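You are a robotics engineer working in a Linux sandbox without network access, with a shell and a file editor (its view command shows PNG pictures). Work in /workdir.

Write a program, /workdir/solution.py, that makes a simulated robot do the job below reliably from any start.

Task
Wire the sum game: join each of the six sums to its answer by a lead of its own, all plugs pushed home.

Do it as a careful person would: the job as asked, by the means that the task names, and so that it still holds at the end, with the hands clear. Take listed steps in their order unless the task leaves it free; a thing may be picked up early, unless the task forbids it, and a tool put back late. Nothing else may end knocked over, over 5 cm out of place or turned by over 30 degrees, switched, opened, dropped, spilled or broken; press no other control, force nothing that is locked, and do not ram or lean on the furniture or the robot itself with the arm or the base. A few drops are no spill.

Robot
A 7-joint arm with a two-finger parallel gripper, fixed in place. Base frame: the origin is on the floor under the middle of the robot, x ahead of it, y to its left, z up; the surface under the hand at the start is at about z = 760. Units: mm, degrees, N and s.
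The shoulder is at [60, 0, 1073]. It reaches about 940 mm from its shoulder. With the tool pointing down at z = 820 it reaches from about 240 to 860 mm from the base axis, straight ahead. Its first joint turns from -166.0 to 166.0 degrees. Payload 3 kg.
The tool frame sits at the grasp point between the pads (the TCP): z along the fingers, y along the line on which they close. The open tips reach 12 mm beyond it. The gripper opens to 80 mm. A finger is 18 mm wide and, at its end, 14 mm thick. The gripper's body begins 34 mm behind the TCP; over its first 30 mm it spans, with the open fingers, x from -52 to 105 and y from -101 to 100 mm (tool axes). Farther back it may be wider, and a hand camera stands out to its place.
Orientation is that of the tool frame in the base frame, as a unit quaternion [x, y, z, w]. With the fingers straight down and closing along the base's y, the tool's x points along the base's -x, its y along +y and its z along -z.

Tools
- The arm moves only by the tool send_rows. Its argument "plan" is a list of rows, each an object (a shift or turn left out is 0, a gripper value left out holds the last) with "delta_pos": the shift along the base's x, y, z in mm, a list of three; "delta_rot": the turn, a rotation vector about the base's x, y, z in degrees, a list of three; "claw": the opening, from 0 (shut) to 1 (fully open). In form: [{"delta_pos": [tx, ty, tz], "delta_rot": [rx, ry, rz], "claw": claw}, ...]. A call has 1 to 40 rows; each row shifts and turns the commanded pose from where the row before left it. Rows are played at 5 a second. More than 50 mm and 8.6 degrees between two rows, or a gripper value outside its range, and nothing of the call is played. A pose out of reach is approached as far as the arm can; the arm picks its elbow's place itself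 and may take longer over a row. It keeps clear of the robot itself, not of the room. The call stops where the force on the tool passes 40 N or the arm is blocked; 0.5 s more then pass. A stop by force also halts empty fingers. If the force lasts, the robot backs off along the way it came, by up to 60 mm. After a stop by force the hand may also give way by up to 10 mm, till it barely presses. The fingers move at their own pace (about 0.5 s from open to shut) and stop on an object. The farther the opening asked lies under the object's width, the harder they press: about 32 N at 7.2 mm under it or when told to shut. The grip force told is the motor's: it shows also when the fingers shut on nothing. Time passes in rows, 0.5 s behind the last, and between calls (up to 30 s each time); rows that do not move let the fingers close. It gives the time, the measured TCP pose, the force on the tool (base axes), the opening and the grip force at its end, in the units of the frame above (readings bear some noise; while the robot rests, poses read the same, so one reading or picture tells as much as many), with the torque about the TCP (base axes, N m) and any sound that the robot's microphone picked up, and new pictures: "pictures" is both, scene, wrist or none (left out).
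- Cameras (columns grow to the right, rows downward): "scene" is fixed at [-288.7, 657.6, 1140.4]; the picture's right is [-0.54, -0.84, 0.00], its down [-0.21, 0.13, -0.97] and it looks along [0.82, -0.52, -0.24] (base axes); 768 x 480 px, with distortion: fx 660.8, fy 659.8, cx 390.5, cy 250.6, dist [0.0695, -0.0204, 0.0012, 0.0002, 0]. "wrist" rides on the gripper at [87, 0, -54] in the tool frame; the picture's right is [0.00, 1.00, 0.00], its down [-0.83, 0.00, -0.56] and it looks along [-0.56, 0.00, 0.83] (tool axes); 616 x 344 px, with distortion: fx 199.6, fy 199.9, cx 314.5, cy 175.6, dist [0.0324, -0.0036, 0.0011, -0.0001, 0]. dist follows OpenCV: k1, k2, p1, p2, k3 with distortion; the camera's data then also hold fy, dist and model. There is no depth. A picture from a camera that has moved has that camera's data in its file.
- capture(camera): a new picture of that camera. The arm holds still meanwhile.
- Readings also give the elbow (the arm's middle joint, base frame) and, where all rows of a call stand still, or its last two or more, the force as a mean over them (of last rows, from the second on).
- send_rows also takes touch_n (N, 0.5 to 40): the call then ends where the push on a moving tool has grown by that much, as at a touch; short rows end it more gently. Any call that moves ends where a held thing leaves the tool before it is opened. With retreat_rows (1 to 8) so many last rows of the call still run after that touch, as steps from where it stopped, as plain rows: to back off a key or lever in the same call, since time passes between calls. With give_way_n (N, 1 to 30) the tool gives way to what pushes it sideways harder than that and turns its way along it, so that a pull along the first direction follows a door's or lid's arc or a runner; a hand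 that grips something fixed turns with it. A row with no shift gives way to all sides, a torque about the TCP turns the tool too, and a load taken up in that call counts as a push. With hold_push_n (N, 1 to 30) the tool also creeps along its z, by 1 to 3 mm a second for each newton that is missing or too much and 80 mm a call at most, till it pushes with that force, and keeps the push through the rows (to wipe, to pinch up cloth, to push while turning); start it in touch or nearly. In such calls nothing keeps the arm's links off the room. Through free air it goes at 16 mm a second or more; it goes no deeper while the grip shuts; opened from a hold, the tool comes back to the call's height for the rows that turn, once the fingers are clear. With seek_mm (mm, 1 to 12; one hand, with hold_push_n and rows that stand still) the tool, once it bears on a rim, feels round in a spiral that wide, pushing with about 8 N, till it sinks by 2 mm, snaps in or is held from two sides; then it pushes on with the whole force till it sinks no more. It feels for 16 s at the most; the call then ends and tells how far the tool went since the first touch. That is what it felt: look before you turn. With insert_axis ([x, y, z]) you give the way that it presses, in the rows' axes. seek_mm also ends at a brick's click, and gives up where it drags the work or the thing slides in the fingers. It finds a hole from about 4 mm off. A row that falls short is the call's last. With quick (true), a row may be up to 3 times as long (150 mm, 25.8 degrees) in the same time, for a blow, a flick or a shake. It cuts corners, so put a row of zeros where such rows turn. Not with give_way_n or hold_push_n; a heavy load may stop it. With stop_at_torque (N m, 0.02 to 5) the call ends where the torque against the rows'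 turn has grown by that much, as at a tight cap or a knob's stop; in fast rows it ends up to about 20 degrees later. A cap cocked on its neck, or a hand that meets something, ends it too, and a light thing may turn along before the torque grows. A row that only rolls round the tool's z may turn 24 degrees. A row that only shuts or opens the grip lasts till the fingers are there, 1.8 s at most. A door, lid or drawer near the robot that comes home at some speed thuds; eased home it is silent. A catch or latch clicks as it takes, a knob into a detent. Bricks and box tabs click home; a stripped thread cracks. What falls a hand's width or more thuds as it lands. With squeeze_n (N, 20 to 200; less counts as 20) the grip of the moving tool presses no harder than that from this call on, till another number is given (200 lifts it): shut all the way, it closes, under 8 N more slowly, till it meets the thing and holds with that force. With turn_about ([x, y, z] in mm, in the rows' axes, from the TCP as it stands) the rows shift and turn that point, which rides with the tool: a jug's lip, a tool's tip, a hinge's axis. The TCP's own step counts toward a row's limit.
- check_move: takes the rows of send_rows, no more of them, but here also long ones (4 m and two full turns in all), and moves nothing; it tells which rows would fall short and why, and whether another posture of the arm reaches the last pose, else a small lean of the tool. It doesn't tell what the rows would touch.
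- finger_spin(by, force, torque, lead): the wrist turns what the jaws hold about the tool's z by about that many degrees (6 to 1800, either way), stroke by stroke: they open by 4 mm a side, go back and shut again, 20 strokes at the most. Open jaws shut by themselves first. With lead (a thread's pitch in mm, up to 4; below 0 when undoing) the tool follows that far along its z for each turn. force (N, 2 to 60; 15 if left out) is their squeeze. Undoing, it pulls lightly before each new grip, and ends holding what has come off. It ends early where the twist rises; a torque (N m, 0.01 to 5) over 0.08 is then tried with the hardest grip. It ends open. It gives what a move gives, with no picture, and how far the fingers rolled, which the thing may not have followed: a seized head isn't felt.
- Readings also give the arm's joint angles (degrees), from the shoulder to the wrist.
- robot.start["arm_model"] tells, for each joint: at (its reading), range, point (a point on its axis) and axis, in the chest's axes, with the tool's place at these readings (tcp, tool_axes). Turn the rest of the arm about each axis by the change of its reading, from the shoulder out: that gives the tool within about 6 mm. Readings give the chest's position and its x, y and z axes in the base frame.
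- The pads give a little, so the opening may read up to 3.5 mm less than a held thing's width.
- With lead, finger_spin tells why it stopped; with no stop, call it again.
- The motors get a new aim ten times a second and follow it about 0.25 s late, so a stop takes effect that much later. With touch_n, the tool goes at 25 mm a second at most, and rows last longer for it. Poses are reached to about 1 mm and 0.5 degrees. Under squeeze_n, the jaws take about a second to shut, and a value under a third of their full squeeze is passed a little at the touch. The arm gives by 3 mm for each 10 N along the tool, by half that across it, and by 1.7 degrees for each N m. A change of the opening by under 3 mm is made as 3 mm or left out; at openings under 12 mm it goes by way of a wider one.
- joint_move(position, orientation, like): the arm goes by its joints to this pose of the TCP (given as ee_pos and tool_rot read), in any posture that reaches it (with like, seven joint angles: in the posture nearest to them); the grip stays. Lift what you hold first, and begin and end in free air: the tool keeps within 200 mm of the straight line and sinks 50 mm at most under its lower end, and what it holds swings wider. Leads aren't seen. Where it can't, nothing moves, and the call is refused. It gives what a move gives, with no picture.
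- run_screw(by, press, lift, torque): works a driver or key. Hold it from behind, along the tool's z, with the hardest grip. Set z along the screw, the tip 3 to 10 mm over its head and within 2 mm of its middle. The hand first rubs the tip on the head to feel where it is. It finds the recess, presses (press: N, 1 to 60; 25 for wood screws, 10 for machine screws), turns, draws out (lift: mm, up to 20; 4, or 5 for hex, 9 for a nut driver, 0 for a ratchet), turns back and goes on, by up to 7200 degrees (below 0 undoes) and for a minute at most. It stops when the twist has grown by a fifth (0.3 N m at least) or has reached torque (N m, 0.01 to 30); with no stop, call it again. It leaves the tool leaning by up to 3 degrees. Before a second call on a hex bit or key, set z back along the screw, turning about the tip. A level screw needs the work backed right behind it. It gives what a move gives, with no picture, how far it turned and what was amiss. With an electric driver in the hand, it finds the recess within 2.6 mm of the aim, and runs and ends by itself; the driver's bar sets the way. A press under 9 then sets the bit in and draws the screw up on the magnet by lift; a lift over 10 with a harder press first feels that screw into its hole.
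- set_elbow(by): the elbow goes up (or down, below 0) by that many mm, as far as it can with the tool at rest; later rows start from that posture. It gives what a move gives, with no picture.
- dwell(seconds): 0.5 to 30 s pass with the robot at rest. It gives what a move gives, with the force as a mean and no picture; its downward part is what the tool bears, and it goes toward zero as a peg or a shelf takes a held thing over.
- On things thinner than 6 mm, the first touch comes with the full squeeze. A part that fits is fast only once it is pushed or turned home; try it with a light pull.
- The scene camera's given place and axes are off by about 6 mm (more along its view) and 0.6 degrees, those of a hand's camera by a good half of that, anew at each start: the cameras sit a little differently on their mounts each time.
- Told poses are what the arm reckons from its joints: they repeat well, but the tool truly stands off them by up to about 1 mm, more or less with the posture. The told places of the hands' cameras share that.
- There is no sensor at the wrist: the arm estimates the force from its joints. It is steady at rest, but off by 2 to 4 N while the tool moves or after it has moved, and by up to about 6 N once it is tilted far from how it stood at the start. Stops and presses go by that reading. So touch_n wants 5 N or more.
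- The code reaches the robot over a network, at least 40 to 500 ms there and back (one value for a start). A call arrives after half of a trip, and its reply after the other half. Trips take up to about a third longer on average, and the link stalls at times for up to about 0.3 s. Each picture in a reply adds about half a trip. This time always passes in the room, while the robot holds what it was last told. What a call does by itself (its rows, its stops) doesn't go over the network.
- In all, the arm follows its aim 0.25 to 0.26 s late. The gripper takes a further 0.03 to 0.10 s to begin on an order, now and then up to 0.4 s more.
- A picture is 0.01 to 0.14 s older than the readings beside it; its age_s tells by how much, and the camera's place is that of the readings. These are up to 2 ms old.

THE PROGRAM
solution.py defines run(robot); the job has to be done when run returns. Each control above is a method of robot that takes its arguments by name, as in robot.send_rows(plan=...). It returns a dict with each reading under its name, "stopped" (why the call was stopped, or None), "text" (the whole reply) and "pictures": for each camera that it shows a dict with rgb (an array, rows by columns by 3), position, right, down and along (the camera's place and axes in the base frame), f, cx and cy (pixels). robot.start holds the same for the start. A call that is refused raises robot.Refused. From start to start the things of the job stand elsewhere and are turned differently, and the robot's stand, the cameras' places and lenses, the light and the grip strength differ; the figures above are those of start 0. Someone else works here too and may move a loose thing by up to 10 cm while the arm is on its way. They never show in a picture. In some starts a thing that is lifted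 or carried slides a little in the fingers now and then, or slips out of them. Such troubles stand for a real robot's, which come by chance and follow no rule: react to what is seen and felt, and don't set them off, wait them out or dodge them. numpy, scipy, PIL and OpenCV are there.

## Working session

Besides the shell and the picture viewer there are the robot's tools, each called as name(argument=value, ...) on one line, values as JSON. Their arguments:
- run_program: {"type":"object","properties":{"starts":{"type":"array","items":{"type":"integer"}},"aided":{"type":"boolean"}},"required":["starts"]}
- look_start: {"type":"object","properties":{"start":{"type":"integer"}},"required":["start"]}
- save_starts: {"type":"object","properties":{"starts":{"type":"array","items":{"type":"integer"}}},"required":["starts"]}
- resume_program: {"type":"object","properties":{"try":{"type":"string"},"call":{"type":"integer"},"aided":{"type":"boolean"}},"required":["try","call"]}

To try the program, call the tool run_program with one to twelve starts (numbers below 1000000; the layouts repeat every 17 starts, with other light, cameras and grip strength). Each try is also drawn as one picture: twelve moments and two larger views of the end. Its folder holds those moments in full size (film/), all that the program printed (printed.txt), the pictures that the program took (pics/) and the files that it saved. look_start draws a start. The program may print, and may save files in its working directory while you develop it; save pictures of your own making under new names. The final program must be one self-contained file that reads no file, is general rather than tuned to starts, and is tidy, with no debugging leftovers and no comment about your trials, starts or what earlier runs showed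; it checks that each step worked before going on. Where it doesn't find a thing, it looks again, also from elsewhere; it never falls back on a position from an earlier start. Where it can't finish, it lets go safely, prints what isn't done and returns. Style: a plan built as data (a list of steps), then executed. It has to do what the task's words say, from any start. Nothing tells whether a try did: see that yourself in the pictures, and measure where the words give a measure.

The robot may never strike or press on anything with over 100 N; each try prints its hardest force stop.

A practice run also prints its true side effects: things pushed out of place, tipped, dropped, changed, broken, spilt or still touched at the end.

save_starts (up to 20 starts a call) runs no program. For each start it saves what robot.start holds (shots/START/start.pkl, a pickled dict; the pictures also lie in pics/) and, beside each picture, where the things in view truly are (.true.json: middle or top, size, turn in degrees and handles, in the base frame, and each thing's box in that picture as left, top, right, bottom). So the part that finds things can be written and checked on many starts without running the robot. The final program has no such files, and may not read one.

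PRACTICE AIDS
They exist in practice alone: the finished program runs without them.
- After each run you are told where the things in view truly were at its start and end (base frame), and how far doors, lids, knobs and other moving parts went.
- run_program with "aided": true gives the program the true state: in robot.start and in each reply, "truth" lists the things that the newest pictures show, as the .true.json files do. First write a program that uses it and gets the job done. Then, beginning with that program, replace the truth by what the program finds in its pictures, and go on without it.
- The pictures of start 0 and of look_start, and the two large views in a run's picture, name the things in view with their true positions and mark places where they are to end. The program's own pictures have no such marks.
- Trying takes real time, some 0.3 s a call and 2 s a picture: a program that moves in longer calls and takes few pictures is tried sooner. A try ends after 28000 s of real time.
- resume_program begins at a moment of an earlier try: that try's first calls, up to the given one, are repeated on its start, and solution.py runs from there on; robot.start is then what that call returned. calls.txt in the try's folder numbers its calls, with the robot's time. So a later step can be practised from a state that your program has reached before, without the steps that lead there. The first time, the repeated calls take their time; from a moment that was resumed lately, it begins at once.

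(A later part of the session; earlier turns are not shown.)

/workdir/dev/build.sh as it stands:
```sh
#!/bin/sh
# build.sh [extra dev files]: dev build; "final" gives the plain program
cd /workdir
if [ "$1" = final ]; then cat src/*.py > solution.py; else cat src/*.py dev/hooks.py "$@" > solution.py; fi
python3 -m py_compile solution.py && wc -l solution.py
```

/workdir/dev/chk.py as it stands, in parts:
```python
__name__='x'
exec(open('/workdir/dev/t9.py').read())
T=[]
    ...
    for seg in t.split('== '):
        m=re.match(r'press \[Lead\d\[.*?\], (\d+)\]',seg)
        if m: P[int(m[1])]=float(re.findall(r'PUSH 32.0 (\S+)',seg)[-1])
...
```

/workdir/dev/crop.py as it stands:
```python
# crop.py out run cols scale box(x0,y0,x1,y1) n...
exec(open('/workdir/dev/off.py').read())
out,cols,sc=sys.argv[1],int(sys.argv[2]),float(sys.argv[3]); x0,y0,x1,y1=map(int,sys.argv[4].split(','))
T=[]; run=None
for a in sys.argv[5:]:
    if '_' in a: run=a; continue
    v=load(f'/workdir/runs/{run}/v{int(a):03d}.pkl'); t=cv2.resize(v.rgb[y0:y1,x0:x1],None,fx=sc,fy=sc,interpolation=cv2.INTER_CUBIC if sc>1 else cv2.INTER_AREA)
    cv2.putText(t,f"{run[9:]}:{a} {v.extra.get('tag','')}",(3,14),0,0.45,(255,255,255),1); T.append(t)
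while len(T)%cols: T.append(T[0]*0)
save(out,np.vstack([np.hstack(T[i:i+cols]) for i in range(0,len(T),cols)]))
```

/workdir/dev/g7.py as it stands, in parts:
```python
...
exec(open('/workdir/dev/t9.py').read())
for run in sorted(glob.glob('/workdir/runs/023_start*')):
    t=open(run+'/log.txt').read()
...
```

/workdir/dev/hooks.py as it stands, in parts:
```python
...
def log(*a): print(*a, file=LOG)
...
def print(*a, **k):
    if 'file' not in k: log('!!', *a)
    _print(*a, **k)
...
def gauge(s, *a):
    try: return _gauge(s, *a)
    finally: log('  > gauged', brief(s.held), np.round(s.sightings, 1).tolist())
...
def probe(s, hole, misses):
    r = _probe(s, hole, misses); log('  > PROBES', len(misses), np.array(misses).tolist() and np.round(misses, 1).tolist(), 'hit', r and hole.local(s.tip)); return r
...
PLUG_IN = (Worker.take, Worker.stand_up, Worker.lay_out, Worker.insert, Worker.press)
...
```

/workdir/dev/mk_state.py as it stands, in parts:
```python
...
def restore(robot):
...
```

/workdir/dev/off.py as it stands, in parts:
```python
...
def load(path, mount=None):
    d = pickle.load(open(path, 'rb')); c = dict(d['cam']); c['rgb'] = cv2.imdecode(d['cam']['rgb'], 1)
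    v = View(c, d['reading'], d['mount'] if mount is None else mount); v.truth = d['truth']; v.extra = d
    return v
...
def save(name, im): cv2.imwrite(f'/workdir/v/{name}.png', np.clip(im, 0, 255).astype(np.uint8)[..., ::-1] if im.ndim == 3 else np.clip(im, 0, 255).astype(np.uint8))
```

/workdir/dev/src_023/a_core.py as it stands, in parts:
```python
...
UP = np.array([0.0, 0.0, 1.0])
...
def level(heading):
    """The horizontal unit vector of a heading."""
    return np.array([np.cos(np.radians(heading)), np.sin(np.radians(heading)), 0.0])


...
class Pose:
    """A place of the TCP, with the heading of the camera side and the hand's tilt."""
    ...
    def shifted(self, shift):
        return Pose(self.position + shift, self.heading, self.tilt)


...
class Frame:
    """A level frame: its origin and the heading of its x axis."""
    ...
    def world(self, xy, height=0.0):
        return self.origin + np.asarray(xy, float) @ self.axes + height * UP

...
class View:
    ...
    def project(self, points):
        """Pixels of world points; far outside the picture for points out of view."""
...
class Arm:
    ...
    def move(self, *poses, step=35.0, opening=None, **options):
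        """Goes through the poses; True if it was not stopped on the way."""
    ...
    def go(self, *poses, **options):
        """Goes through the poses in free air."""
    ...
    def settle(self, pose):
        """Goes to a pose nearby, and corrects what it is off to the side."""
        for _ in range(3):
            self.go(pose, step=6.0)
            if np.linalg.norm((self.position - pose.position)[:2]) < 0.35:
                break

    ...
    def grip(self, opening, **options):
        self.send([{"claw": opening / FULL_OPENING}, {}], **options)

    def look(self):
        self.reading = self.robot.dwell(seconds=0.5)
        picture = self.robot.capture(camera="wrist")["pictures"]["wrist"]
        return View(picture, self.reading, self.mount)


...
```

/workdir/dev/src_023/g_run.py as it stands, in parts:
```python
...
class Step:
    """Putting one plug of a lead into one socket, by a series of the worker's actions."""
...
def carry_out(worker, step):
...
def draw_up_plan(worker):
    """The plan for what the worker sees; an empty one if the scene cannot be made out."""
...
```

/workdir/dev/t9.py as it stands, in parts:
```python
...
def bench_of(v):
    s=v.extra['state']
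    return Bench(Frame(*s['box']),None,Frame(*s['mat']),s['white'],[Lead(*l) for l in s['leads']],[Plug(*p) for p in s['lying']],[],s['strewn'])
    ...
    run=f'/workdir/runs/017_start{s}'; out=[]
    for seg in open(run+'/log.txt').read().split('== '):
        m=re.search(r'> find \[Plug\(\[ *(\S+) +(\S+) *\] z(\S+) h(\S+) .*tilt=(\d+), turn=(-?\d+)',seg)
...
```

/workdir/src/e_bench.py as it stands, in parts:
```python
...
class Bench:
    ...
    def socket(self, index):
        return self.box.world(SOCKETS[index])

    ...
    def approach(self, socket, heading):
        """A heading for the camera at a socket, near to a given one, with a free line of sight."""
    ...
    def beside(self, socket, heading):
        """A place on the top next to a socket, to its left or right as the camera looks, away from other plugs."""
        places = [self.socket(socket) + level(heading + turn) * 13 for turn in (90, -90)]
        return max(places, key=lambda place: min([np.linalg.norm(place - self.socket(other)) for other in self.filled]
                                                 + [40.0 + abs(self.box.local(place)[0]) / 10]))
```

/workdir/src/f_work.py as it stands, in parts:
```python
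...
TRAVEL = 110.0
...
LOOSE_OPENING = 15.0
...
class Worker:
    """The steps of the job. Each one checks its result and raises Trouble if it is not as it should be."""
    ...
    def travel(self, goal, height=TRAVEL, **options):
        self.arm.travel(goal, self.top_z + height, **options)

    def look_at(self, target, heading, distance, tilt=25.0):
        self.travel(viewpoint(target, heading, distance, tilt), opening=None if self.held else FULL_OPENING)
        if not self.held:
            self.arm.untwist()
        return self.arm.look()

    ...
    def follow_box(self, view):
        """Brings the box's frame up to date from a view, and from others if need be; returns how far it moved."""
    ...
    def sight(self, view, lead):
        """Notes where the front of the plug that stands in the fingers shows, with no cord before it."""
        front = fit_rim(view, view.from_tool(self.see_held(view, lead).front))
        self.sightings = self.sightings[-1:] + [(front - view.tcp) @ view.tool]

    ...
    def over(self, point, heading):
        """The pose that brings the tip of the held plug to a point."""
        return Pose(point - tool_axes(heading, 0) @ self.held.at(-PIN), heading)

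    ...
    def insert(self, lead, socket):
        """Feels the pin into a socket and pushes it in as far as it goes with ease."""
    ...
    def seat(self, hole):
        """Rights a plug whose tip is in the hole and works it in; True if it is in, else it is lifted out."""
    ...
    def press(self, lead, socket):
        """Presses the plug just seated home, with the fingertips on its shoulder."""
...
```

View /workdir/v/a.png

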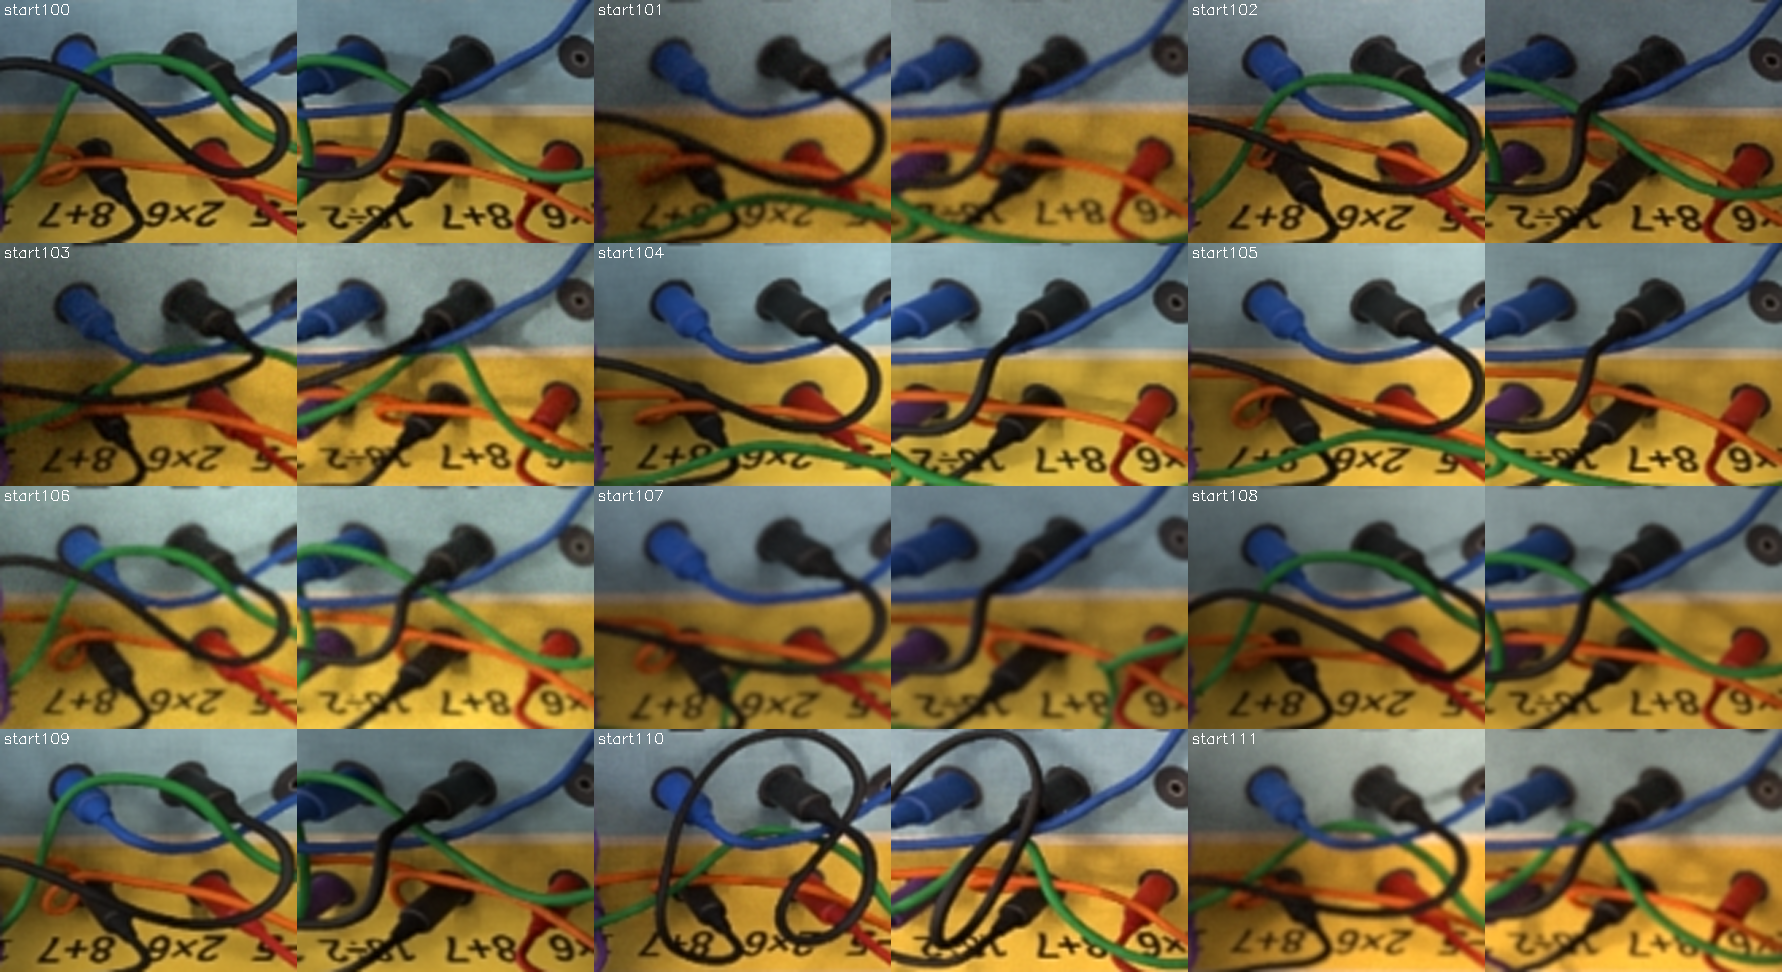

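```bash
cd /workdir; grep -l 'black plug' runs/02[34]*/log.txt shots/*/pics/*.json 2>/dev/null | head; cat > dev/chk2.py <<'E'
__name__='x'
exec(open('/workdir/dev/t9.py').read())
T=[]
for run in sorted(glob.glob('/workdir/runs/023_start*')+glob.glob('/workdir/runs/024_start*')):
    t=open(run+'/log.txt').read(); out=[]
    for seg in t.split('== '):
        m=re.match(r'press \[Lead\d\[.*?\], (\d+)\]',seg)
        if m:
            L=seg.split('\n')
            for i,l in enumerate(L):
                if 'PUSH 32' in l:
                    z=[float(re.search(r'p\[\S+, \S+, (\S+)\]',x)[1]) for x in L[i-2:i]]
                    out.append(f"{m[1]}:{l.split()[-1]}/{z[1]-z[0]:.1f}")
    print(run[-3:],' '.join(out))
    if '024' in run:
        seg=[s for s in t.split('== ') if re.match(r'insert \[Lead\d\[.*?\], 3\]',s)][-1]
        v=load(f"{run}/v{re.findall(r'pic v(\d+)',seg)[-1]}.pkl"); b=bench_of(v)
        c=v.project(b.socket(3)).round().astype(int)
        im=cv2.resize(v.rgb[c[1]-45:c[1]+35,c[0]-50:c[0]+50],None,fx=4,fy=4,interpolation=cv2.INTER_CUBIC)
        cv2.putText(im,run[-8:],(3,14),0,0.5,(255,255,255),1); T.append(im)
save('a',np.vstack([np.hstack(T[i:i+4]) for i in range(0,len(T),4)]))
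E
python3 dev/chk2.py
```

```text
runs/023_start40/log.txt
shots/30/pics/000_scene.true.json
shots/30/pics/000_wrist.true.json
t34 12:1.4/0.0 1:1.6/0.0 6:0.6/0.0 2:2.8/0.0 0:-0.1/0.0 10:1.2/0.1 7:1.0/0.0 5:1.8/0.1 11:1.4/0.1 4:1.5/0.0 3:3.8/1.7 3:2.3/1.8 9:1.9/0.3
t35 12:0.5/0.0 1:0.2/0.1 6:0.5/-0.1 2:0.5/0.0 0:0.5/0.0 10:0.4/0.0 7:0.3/0.0 5:0.6/0.0 11:0.2/0.0 4:0.4/0.0 3:0.4/-0.1 9:0.6/0.0
t36 12:0.0/0.2 1:-0.1/0.0 6:0.2/0.0 2:0.0/0.0 0:1.1/0.1 10:0.0/0.0 7:0.1/0.0 5:0.0/0.0 11:-0.2/0.1 4:0.0/0.0 3:-0.1/0.1 9:0.6/-0.1
t37 12:1.8/0.0 1:1.1/0.0 6:1.2/0.0 2:-0.4/0.1 0:1.4/0.1 10:2.5/0.1 7:1.8/0.1 5:1.3/0.0 11:0.8/0.0 4:1.2/0.0 3:1.4/1.4 9:-0.6/0.0
t38 12:0.2/0.1 1:0.3/0.1 6:0.2/0.1 2:0.2/0.0 0:0.2/0.0 10:0.2/0.1 7:0.1/0.1 5:0.3/0.0 11:0.4/0.0 4:0.1/0.1 3:0.1/0.1 9:0.2/0.0
t39 12:2.3/0.0 1:1.2/0.1 6:1.5/0.0 2:1.3/0.0 0:0.9/0.0 10:2.0/0.0 7:0.7/0.0 5:1.3/0.0 11:0.1/0.0 4:1.4/0.0 3:2.7/1.5 9:-0.2/0.1
t40 12:0.4/0.0 1:0.1/0.0 6:0.1/0.1 2:0.3/0.0 0:0.1/0.1 10:0.1/0.1 7:0.1/0.0 5:0.2/0.1 11:0.3/0.0 4:0.2/-0.1 3:0.1/0.1 9:-0.0/0.1
t41 12:0.0/0.1 1:0.3/0.0 6:0.0/0.0 2:0.0/0.1 0:0.2/0.1 10:0.0/0.1 7:0.1/0.1 5:0.0/0.1 11:0.0/0.1 4:0.0/0.1 3:0.2/0.1 9:0.2/0.2
t42 12:0.5/0.0 1:1.0/0.1 6:1.6/0.2 2:1.6/0.1 0:0.7/0.1 10:1.5/0.0 7:1.8/0.1 5:1.2/0.0 11:1.6/0.1 4:2.1/0.0 3:1.3/0.0 9:1.2/0.0
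t43 12:0.3/0.0 1:1.9/0.0 6:1.4/-0.1 2:0.8/0.1 0:1.5/0.0 10:1.4/0.0 7:1.4/0.0 5:0.1/0.0 11:-0.0/0.0 4:1.3/0.1 3:1.9/2.3 9:0.4/0.0
t44 12:-0.0/-0.1 1:0.9/0.0 6:0.1/0.1 2:-0.1/0.0 0:0.1/0.0 10:0.8/0.0 7:0.4/-0.4 5:-0.2/0.1 11:0.1/0.0 4:-0.2/0.0 3:-0.2/0.0 9:0.2/-0.1
t45 12:-0.3/0.1 1:-0.6/0.1 6:-0.5/0.0 2:-0.6/0.1 0:-0.4/0.0 10:-0.5/0.1 7:-0.5/0.1 5:-0.7/0.0 11:-0.6/0.0 4:-0.4/0.1 3:-0.4/0.1 9:-0.4/0.0
100 12:0.2/0.0 1:0.4/0.0 6:0.5/0.0 2:0.4/0.1 0:0.6/0.1 10:0.3/0.0 7:0.3/0.1 5:0.5/0.0 11:0.2/0.0 4:0.2/0.1 3:0.4/0.1 9:0.3/0.0
101 12:0.8/-0.2 1:-0.2/0.0 6:-0.2/0.1 2:0.9/0.0 0:-0.1/0.1 10:0.7/0.0 7:-0.1/0.0 5:0.4/0.0 11:0.3/0.0 4:1.1/0.0 3:1.2/0.0 9:0.3/0.0
102 12:1.5/0.0 1:1.4/0.0 6:1.6/0.0 2:1.4/0.3 0:0.0/0.0 10:1.9/0.0 7:0.7/0.0 5:2.1/0.0 11:1.0/0.0 4:1.1/0.0 3:2.5/1.5 9:2.4/0.1
103 12:0.0/0.0 1:0.2/0.0 6:0.3/-0.1 2:0.2/0.1 0:0.0/0.0 10:0.1/0.1 7:0.0/0.2 5:0.0/0.1 11:0.0/0.1 4:0.0/0.1 3:0.2/0.0 9:0.1/0.0
104 12:0.3/0.0 1:0.4/0.0 6:0.1/0.1 2:0.1/0.1 0:0.2/0.0 10:0.1/0.0 7:0.2/0.1 5:0.3/0.0 11:0.3/0.0 4:0.4/0.0 3:0.3/0.1 9:0.2/0.0
105 12:1.0/0.1 1:0.7/0.1 6:1.0/0.1 2:1.2/0.1 0:0.1/0.0 10:1.6/0.1 7:1.5/0.0 5:1.5/0.1 11:1.4/0.0 4:1.5/0.0 3:3.5/2.2 3:2.0/1.7 9:1.1/0.0
106 12:-0.2/0.0 1:-0.2/0.0 6:0.0/0.1 2:0.4/0.0 0:0.2/0.0 10:-0.2/0.0 7:0.1/0.0 5:0.1/0.0 11:-0.1/0.0 4:0.0/0.1 3:1.9/2.9 9:0.1/0.0
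107 12:1.3/0.0 1:1.7/0.0 6:1.2/0.0 2:1.3/0.1 0:1.1/0.1 10:1.6/0.0 7:1.1/0.0 5:1.6/0.0 11:2.1/0.1 4:1.6/0.0 3:2.9/1.9 9:0.8/0.0
108 12:0.6/0.1 1:1.7/0.1 6:1.5/0.0 2:1.3/0.1 0:0.5/0.1 10:1.0/0.0 7:1.6/0.1 5:2.5/0.0 11:1.2/0.0 4:1.9/0.0 3:0.3/0.0 9:1.6/0.0
109 12:0.2/0.0 1:0.1/0.0 6:-0.3/0.1 2:-0.0/0.0 0:0.3/0.1 10:-0.1/0.0 7:-0.2/0.0 5:-0.0/0.0 11:-0.1/0.0 4:0.1/0.0 3:1.4/1.6 9:-0.2/0.1
110 12:-0.1/0.0 1:1.7/0.1 6:1.0/0.0 2:1.9/0.0 0:1.0/0.0 10:0.7/0.0 7:0.8/0.1 5:1.6/0.1 11:1.3/0.0 4:0.6/0.1 3:0.9/0.1 9:1.1/0.0
111 12:0.2/0.0 1:0.3/0.0 6:0.4/0.1 2:0.1/0.1 0:-0.0/0.0 10:0.5/-0.1 7:0.3/0.0 5:0.2/0.0 11:0.1/0.0 4:0.1/0.0 3:0.2/0.0 9:0.5/0.0
```

View /workdir/v/a.png

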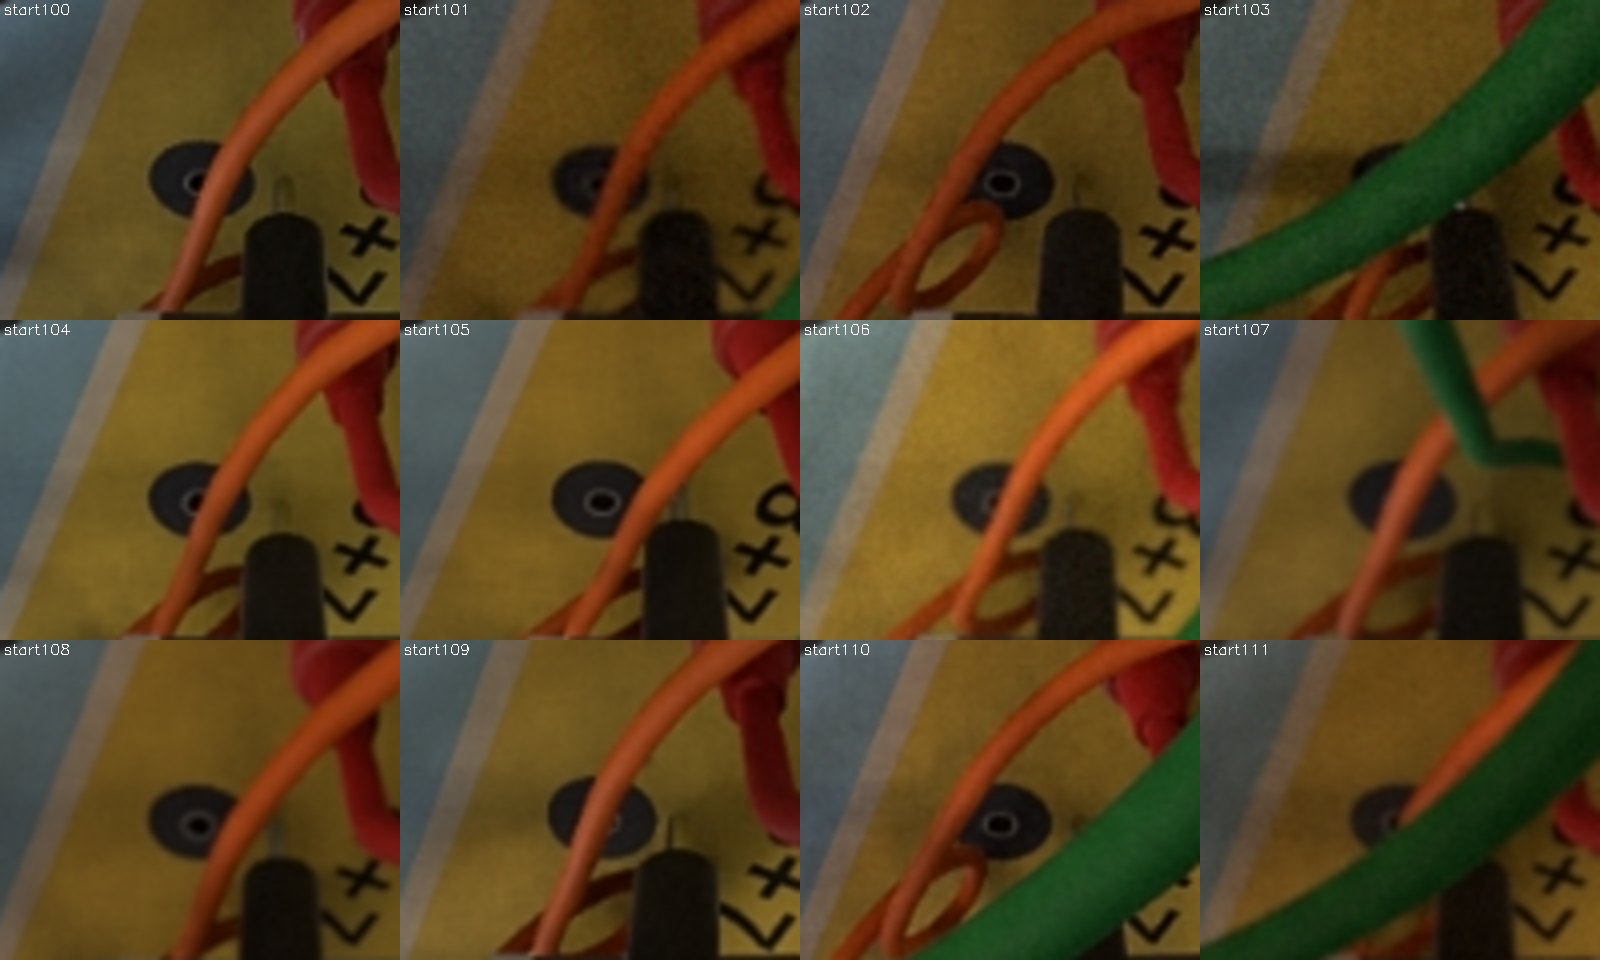

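```bash
cd /workdir; ls dev; grep -l 'state' dev/x*.py dev/r*.py 2>/dev/null; for s in 102 105 106 107 109; do grep -n '^== insert.*, 3\]\|^== stand_up.*, 3\]\|^== insert.*, 1\]\|^== stand_up.*, 1\]' runs/024_start$s/log.txt | tr '\n' ' '; echo; done; sed -n '645,652p' runs/024_start105/calls.txt | cut -c1-150; grep -A45 '^== stand_up.*, 1\]' runs/024_start105/log.txt | grep 'pic\|==' 
```

```text
_state.py
build.sh
cal0.py
chk.py
chk2.py
crop.py
e1.py
e10.py
e11.py
e12.py
e13.py
e2.py
e3.py
e4.py
e5.py
e6.py
e7.py
e8.py
e9.py
ed.py
first2.py
first4.py
g1.py
g2.py
g3.py
g4.py
g5.py
g6.py
g7.py
hooks.py
lg.sh
lib0.py
mk_state.py
off.py
pr.sh
seg.sh
src_016
src_017
src_023
sum.py
sweep.py
t1.py
t10.py
t2.py
t3.py
t4.py
t5.py
t6.py
t7.py
t8.py
t9.py
t_spot.py
tile.py
vis.py
x1.py
x2.py
x3.py
x4.py
110:== stand_up [Lead2[ 0.7 -0.7], 1] #99 123:== insert [Lead2[ 0.7 -0.7], 1] #109 761:== stand_up [Lead1[0. 0.], 3] #628 776:== insert [Lead1[0. 0.], 3] #641 
111:== stand_up [Lead0[ 0.7 -0.6], 1] #100 124:== insert [Lead0[ 0.7 -0.6], 1] #110 771:== stand_up [Lead2[0. 0.], 3] #638 786:== insert [Lead2[0. 0.], 3] #651 
113:== stand_up [Lead0[ 0.7 -0.7], 1] #102 126:== insert [Lead0[ 0.7 -0.7], 1] #112 861:== stand_up [Lead1[ 0. -0.], 3] #724 876:== insert [Lead1[ 0. -0.], 3] #737 
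110:== stand_up [Lead0[ 0.7 -0.6], 1] #99 123:== insert [Lead0[ 0.7 -0.6], 1] #109 794:== stand_up [Lead2[0. 0.], 3] #657 809:== insert [Lead2[0. 0.], 3] #670 
110:== stand_up [Lead2[ 0.7 -0.7], 1] #99 123:== insert [Lead2[ 0.7 -0.7], 1] #109 768:== stand_up [Lead0[0. 0.], 3] #635 783:== insert [Lead0[0. 0.], 3] #648 
645 894.9 s send_rows
646 896.3 s send_rows
647 897.3 s dwell
648 897.4 s capture
649 901.1 s send_rows
650 902.7 s dwell
651 907.4 s send_rows
652 909.4 s send_rows
== stand_up [Lead0[ 0.7 -0.6], 1] #100
   #103 pic v018
   #110 pic v019
== lay_out [Lead0[ 0.7 -0.6], 1] #110
== insert [Lead0[ 0.7 -0.6], 1] #110
   #113 pic v020
   #122 pic v021
== press [Lead0[ 0.7 -0.6], 1] #135
```

```bash
cd /workdir; cat dev/mk_state.py | head -30; python3 dev/crop.py a 4 1.25 120,20,500,344 024_start105 16 18 19 20 21 22 26 27 39 40 57 58
```

```text
# mk_state.py run picnumber : writes dev/_state.py that restores the worker as it was at that picture
import sys, pickle, base64, cv2, numpy as np, zlib
run, n = sys.argv[1], int(sys.argv[2])
d = pickle.load(open(f'/workdir/runs/{run}/v{n:03d}.pkl', 'rb'))
top = pickle.load(open(f'/workdir/runs/{run}/top.pkl', 'rb'))
def plain(x):
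    if isinstance(x, np.ndarray): return ('nd', x.tolist())
    if isinstance(x, dict): return {k: plain(v) for k, v in x.items()}
    if isinstance(x, (list, tuple)): return [plain(v) for v in x]
    if isinstance(x, np.generic): return x.item()
    return x
blob = base64.b64encode(zlib.compress(pickle.dumps(dict(state=plain(d['state']), mount=plain(d['mount']), top=cv2.imencode('.png', (top * 255).astype(np.uint8))[1].tobytes())))).decode()
open('/workdir/dev/_state.py', 'w').write(f'''
import base64, zlib
def restore(robot):
    def back(x):
        if isinstance(x, tuple) and x and x[0] == 'nd': return np.array(x[1])
        if isinstance(x, dict): return {{k: back(v) for k, v in x.items()}}
        if isinstance(x, list): return [back(v) for v in x]
        return x
    d = pickle.loads(zlib.decompress(base64.b64decode("{blob}")))
    s = back(d['state']); w = Worker(robot); w.arm.mount = back(d['mount'])
    top = cv2.imdecode(np.frombuffer(d['top'], np.uint8), 0).astype(np.float32) / 255
    w.bench = Bench(Frame(*s['box']), top, Frame(*s['mat']), s['white'], [Lead(*l) for l in s['leads']], [Plug(*p) for p in s['lying']])
    w.held = s['held'] and Plug(*s['held']); w.grip = s['grip'] and Grip(*s['grip']); w.cur = s['lead']
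    for k, v in s.get('more', {{}}).items(): setattr(w, k, v)
    return w
''')
```

View /workdir/v/a.png

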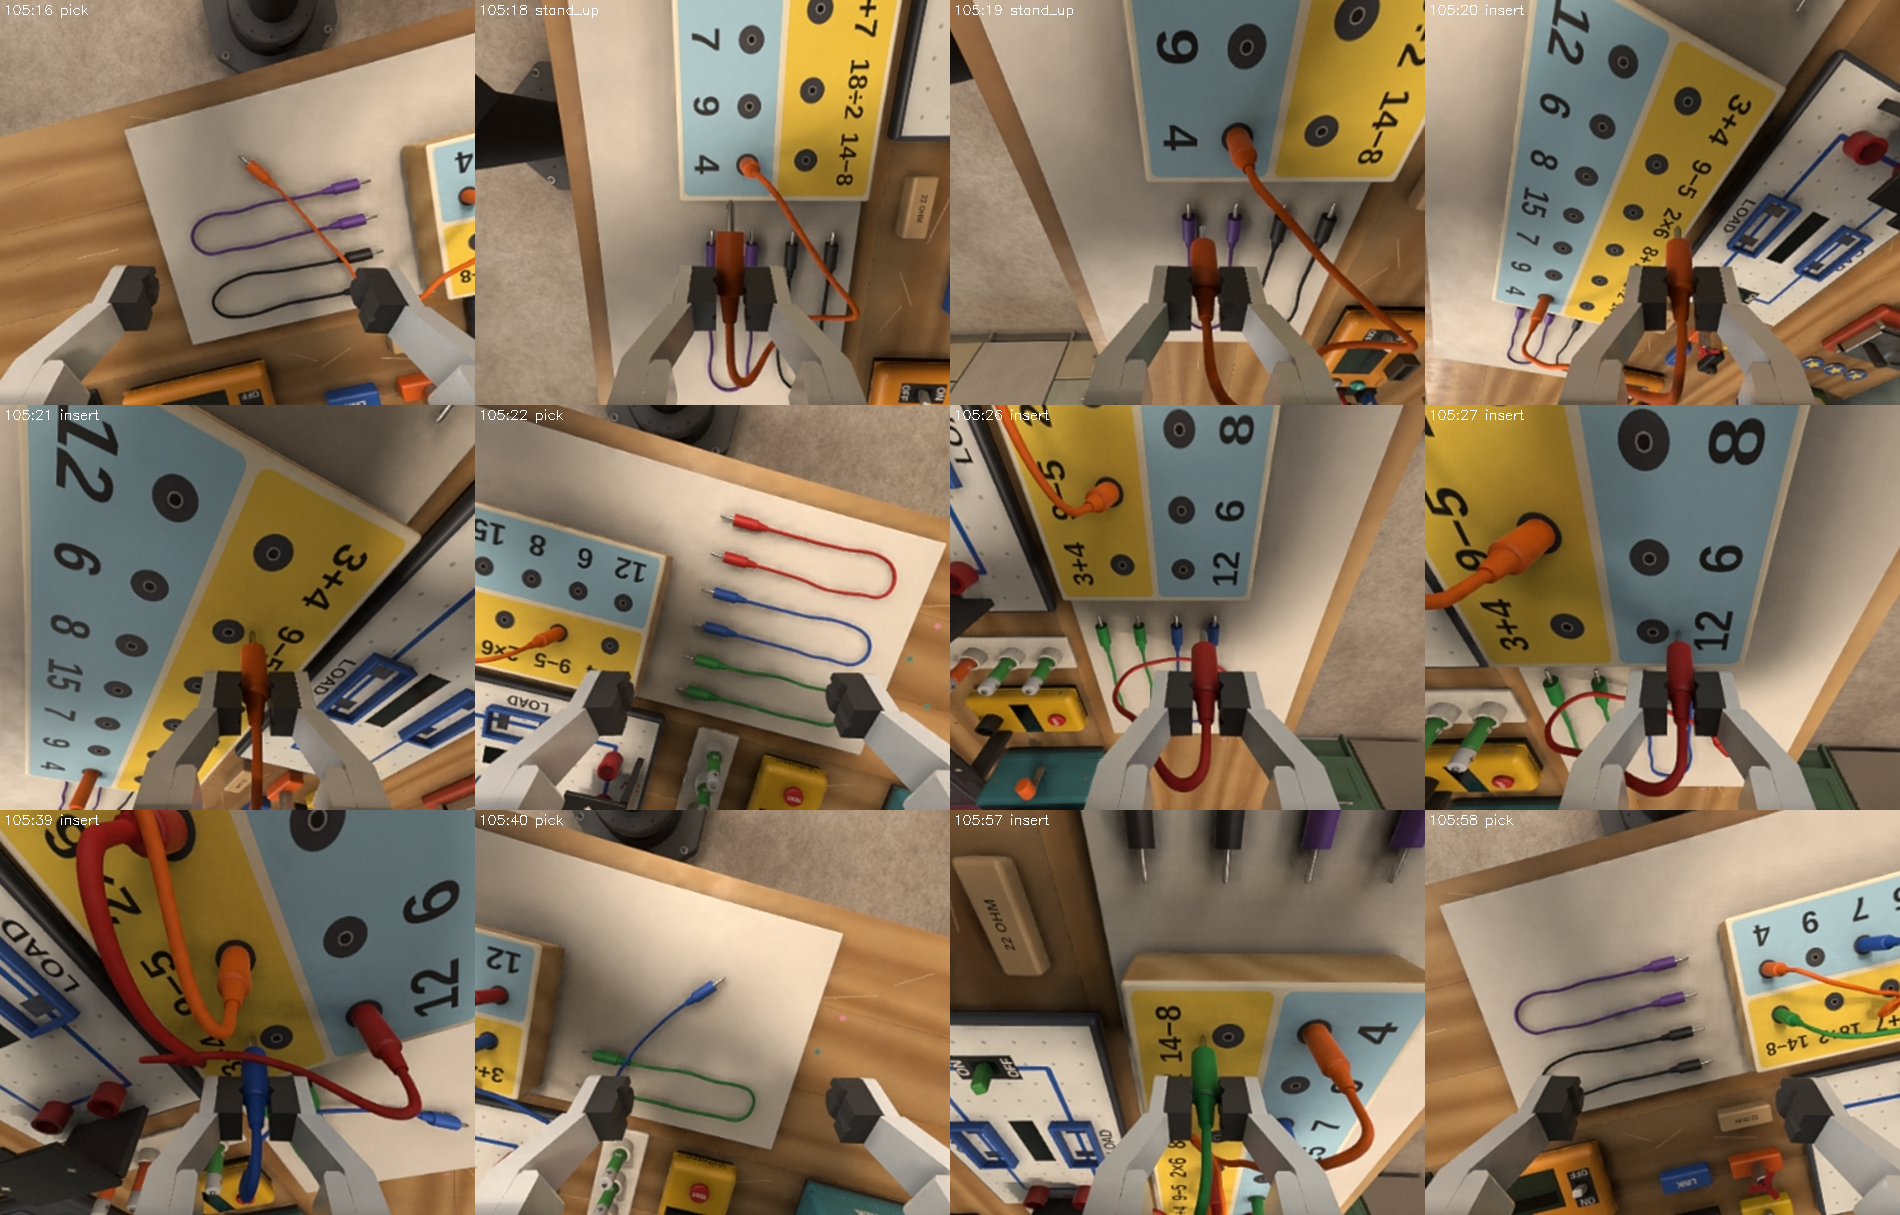

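```bash
cd /workdir; python3 dev/mk_state.py 024_start105 19; grep -o 'sight\b' src/f_work.py | wc -l; cat > dev/x5.py <<'E'

def _run(robot):
    w = restore(robot); b = w.bench; lead = b.leads[w.cur]; arm = w.arm
    w.sight(arm.look(), lead)
    h = arm.aim.heading; z = TRAVEL
    arm.go(Pose(arm.aim.position * (1, 1, 0) + UP * (w.top_z + z), h), Pose(b.box.world((45, -160), z), h), Pose(b.box.world((45, -80), z), h))
    w.insert(lead, 1); w.press(lead, 1)
    for y, turn in ((-25, 0), (-25, 60), (-25, -60)): w.look_at(b.box.world((0, y), 10), b.box.heading + 180 + turn, 190, 10)
E
dev/build.sh dev/_state.py dev/x5.py
```

```text
3
1650 solution.py
```

resume_program(try="024_start105", call=108, aided=true)

```text
start 105: the program ran to its end; ended at 217 s after 46 calls; force stops 0; side effects: none; picture: runs/025_start105/film.png
truly, at the start (base frame, mm): red lead middle [30.0, 617.0, 772.0]; red plug middle [87.0, 534.0, 775.0], turned 121.0 degrees; red plug middle [114.0, 560.0, 775.0], turned -143.0 degrees; blue lead middle [84.0, 671.0, 772.0]; blue plug middle [141.0, 587.0, 775.0], turned -160.0 degrees; blue plug middle [168.0, 614.0, 775.0], turned 152.0 degrees; green lead middle [138.0, 725.0, 772.0]; green plug middle [195.0, 641.0, 775.0], turned 57.0 degrees; green plug middle [222.0, 668.0, 775.0], turned -145.0 degrees; orange lead middle [476.0, 172.0, 772.0]; orange plug middle [392.0, 229.0, 775.0], turned -160.0 degrees; orange plug middle [419.0, 256.0, 775.0], turned 56.0 degrees; purple lead middle [529.0, 226.0, 772.0]; purple plug middle [446.0, 282.0, 775.0], turned -159.0 degrees; purple plug middle [473.0, 309.0, 775.0], turned 56.0 degrees; black lead middle [583.0, 280.0, 772.0]
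truly, at the end (base frame, mm): red lead middle [30.0, 617.0, 772.0]; red plug middle [87.0, 534.0, 775.0], turned 132.0 degrees; red plug middle [114.0, 560.0, 775.0], turned -143.0 degrees; blue lead middle [84.0, 671.0, 772.0]; blue plug middle [141.0, 587.0, 775.0], turned -158.0 degrees; blue plug middle [168.0, 614.0, 775.0], turned 161.0 degrees; green lead middle [138.0, 725.0, 772.0]; green plug middle [195.0, 641.0, 775.0], turned 58.0 degrees; green plug middle [222.0, 668.0, 775.0], turned -144.0 degrees; orange lead middle [369.0, 466.0, 854.0]; orange plug middle [402.0, 366.0, 816.0], turned -50.0 degrees; orange plug middle [292.0, 538.0, 816.0], turned -157.0 degrees; purple lead middle [529.0, 226.0, 772.0]; purple plug middle [446.0, 283.0, 775.0], turned -166.0 degrees; purple plug middle [473.0, 309.0, 775.0], turned 62.0 degrees; black lead middle [583.0, 280.0, 772.0]
```

```bash
cd /workdir; ls runs/025_start105/*.pkl | tr '\n' ' '; python3 dev/crop.py a 3 1.0 60,0,560,300 025_start105 0 1 2 3 4 5
```

```text
runs/025_start105/top.pkl runs/025_start105/v000.pkl runs/025_start105/v001.pkl runs/025_start105/v002.pkl runs/025_start105/v003.pkl runs/025_start105/v004.pkl runs/025_start105/v005.pkl 
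```

View /workdir/v/a.png

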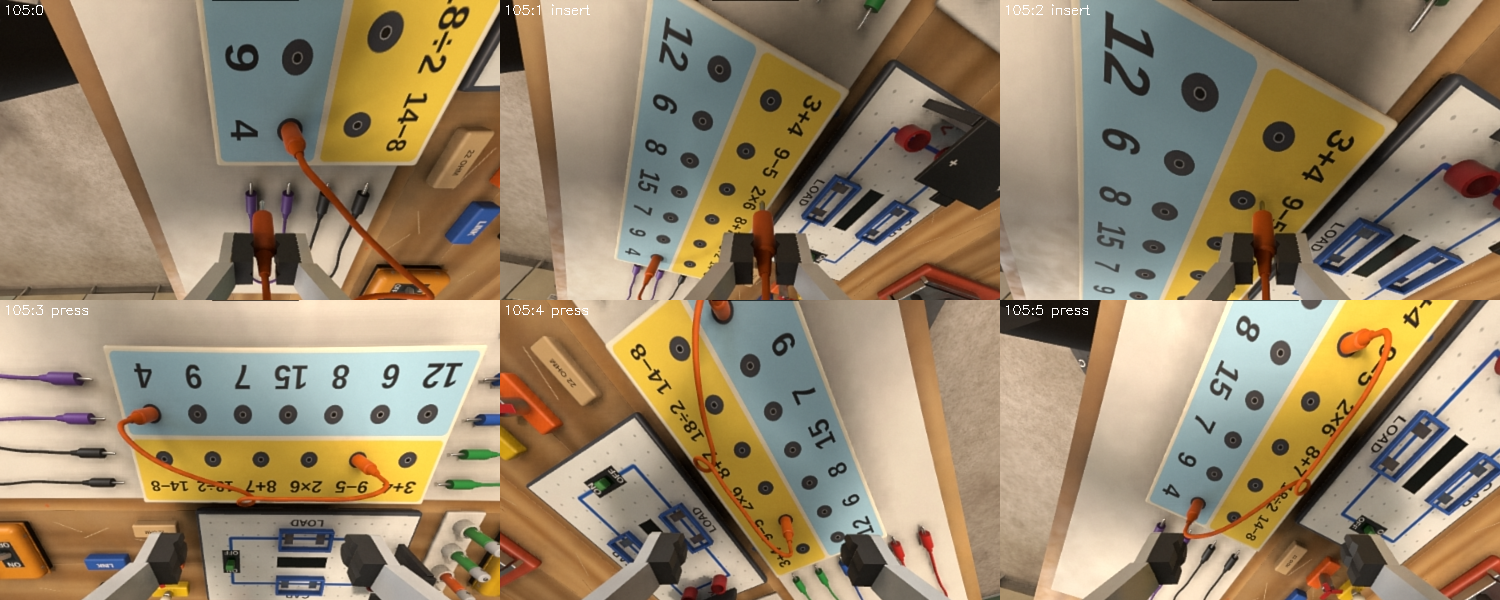

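```bash
cd /workdir; grep '#651 pic' runs/024_start105/log.txt; n=$(grep '#651 pic' runs/024_start105/log.txt | sed 's/.*pic v0*//; s/ .*//'); python3 dev/mk_state.py 024_start105 $n; cat > dev/x6.py <<'E'

def _run(robot):
    w = restore(robot); b = w.bench; lead = b.leads[w.cur]; arm = w.arm; socket = 3
    w.sight(arm.look(), lead)
    heading = b.approach(socket, arm.aim.heading)
    w.travel(Pose(b.beside(socket, heading) + UP * TRAVEL, heading))
    view = arm.look(); w.sight(view, lead); w.follow_box(view)
    hole = Frame(w.gauge(socket, heading), heading)
    def peek():
        arm.go(arm.aim.shifted(UP * 8), w.over(hole.world((-25, 0), 10), heading), step=8.0); arm.look()
        arm.go(w.over(hole.world((0, 0), 10), heading), step=8.0)
    peek()
    for r in (14, 22):
        arm.settle(w.over(hole.world((0, 0), 1.2), heading))
        arm.move(*[w.over(hole.world(level(a)[:2] * q, 1.2), heading) for a in range(0, 360, 60) for q in (r, r, 0)], step=7.0)
        peek()
    if w.probe(hole, []) and w.seat(hole):
        arm.grip(LOOSE_OPENING); w.held = None; lead.sockets.append(socket); w.press(lead, socket)
    for turn in (-70, 0, 70): w.look_at(b.socket(3) + UP * 10, b.box.heading + 180 + turn, 190, 20)
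E
dev/build.sh dev/_state.py dev/x6.py
```

```text
1661 solution.pyTraceback (most recent call last):
  File "/workdir/dev/mk_state.py", line 3, in <module>
    run, n = sys.argv[1], int(sys.argv[2])
                              ~~~~~~~~^^^
IndexError: list index out of range
```

resume_program(try="024_start105", call=649, aided=true)

```text
start 105: the program ran to its end; ended at 901 s after 2 calls; force stops 1, the hardest at 69 N; side effects: none; picture: runs/026_start105/film.png
truly, at the start (base frame, mm): red lead middle [30.0, 617.0, 772.0]; red plug middle [87.0, 534.0, 775.0], turned 121.0 degrees; red plug middle [114.0, 560.0, 775.0], turned -143.0 degrees; blue lead middle [84.0, 671.0, 772.0]; blue plug middle [141.0, 587.0, 775.0], turned -160.0 degrees; blue plug middle [168.0, 614.0, 775.0], turned 152.0 degrees; green lead middle [138.0, 725.0, 772.0]; green plug middle [195.0, 641.0, 775.0], turned 57.0 degrees; green plug middle [222.0, 668.0, 775.0], turned -145.0 degrees; orange lead middle [476.0, 172.0, 772.0]; orange plug middle [392.0, 229.0, 775.0], turned -160.0 degrees; orange plug middle [419.0, 256.0, 775.0], turned 56.0 degrees; purple lead middle [529.0, 226.0, 772.0]; purple plug middle [446.0, 282.0, 775.0], turned -159.0 degrees; purple plug middle [473.0, 309.0, 775.0], turned 56.0 degrees; black lead middle [583.0, 280.0, 772.0]
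truly, at the end (base frame, mm): red lead middle [288.0, 561.0, 838.0]; red plug middle [225.0, 543.0, 816.0], turned -47.0 degrees; red plug middle [328.0, 503.0, 816.0], turned 92.0 degrees; blue lead middle [243.0, 527.0, 819.0]; blue plug middle [258.0, 572.0, 816.0], turned -73.0 degrees; blue plug middle [339.0, 444.0, 812.0], turned -156.0 degrees; green lead middle [168.0, 582.0, 802.0]; green plug middle [254.0, 513.0, 816.0], turned -37.0 degrees; green plug middle [87.0, 709.0, 775.0], turned 54.0 degrees; orange lead middle [358.0, 458.0, 832.0]; orange plug middle [403.0, 365.0, 816.0], turned -43.0 degrees; orange plug middle [293.0, 537.0, 816.0], turned -161.0 degrees; purple lead middle [529.0, 226.0, 772.0]; purple plug middle [446.0, 283.0, 775.0], turned 161.0 degrees; purple plug middle [473.0, 309.0, 775.0], turned 65.0 degrees; black lead middle [583.0, 280.0, 772.0]
Traceback (most recent call last):
  File "solution.py", line 1624, in run
    try: _run(spy)
         ~~~~^^^^^
  File "solution.py", line 1646, in _run
    w.sight(arm.look(), lead)
    ~~~~~~~^^^^^^^^^^^^^^^^^^
  File "solution.py", line 1128, in sight
    front = fit_rim(view, view.from_tool(self.see_held(view, lead).front))
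                                         ~~~~~~~~~~~~~^^^^^^^^^^^^
  File "solution.py", line 1123, in see_held
    raise Trouble("the plug is no longer held by its body")
<run_path>.Trouble: the plug is no longer held by its body
```

```bash
cd /workdir; cat > dev/x6.py <<'E'

_plan = make_plan
def make_plan(bench, pairs):
    p = _plan(bench, pairs)
    return p[:2] + [Step('test', p[8].lead, 3, PLUG_IN)]
_probe2 = Worker.probe
def probe2(w, hole, misses):
    arm, heading = w.arm, hole.heading
    if not misses and len(w.bench.filled) == 2:
        def peek():
            arm.robot.tag = 'peek'
            arm.go(arm.aim.shifted(UP * 8), w.over(hole.world((-22, 0), 10), heading), step=8.0); arm.look()
            arm.go(w.over(hole.world((0, 0), 10), heading), step=8.0)
        peek()
        for r in (14, 22):
            arm.settle(w.over(hole.world((0, 0), 1.2), heading))
            arm.move(*[w.over(hole.world(level(a)[:2] * q, 1.2), heading) for a in range(0, 360, 60) for q in (r, r, 0)], step=7.0)
            peek()
    return _probe2(w, hole, misses)
Worker.probe = probe2
def _run(robot):
    w = Worker(robot); plan = draw_up_plan(w); b = w.bench
    def show():
        w.arm.robot.tag = 'show'; w.look_at(b.socket(3) + UP * 10, b.box.heading + 180, 170, 0)
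    for i, step in enumerate(plan):
        carry_out(w, step)
        if i: show()
E
dev/build.sh dev/x6.py
```

```text
1654 solution.py
```

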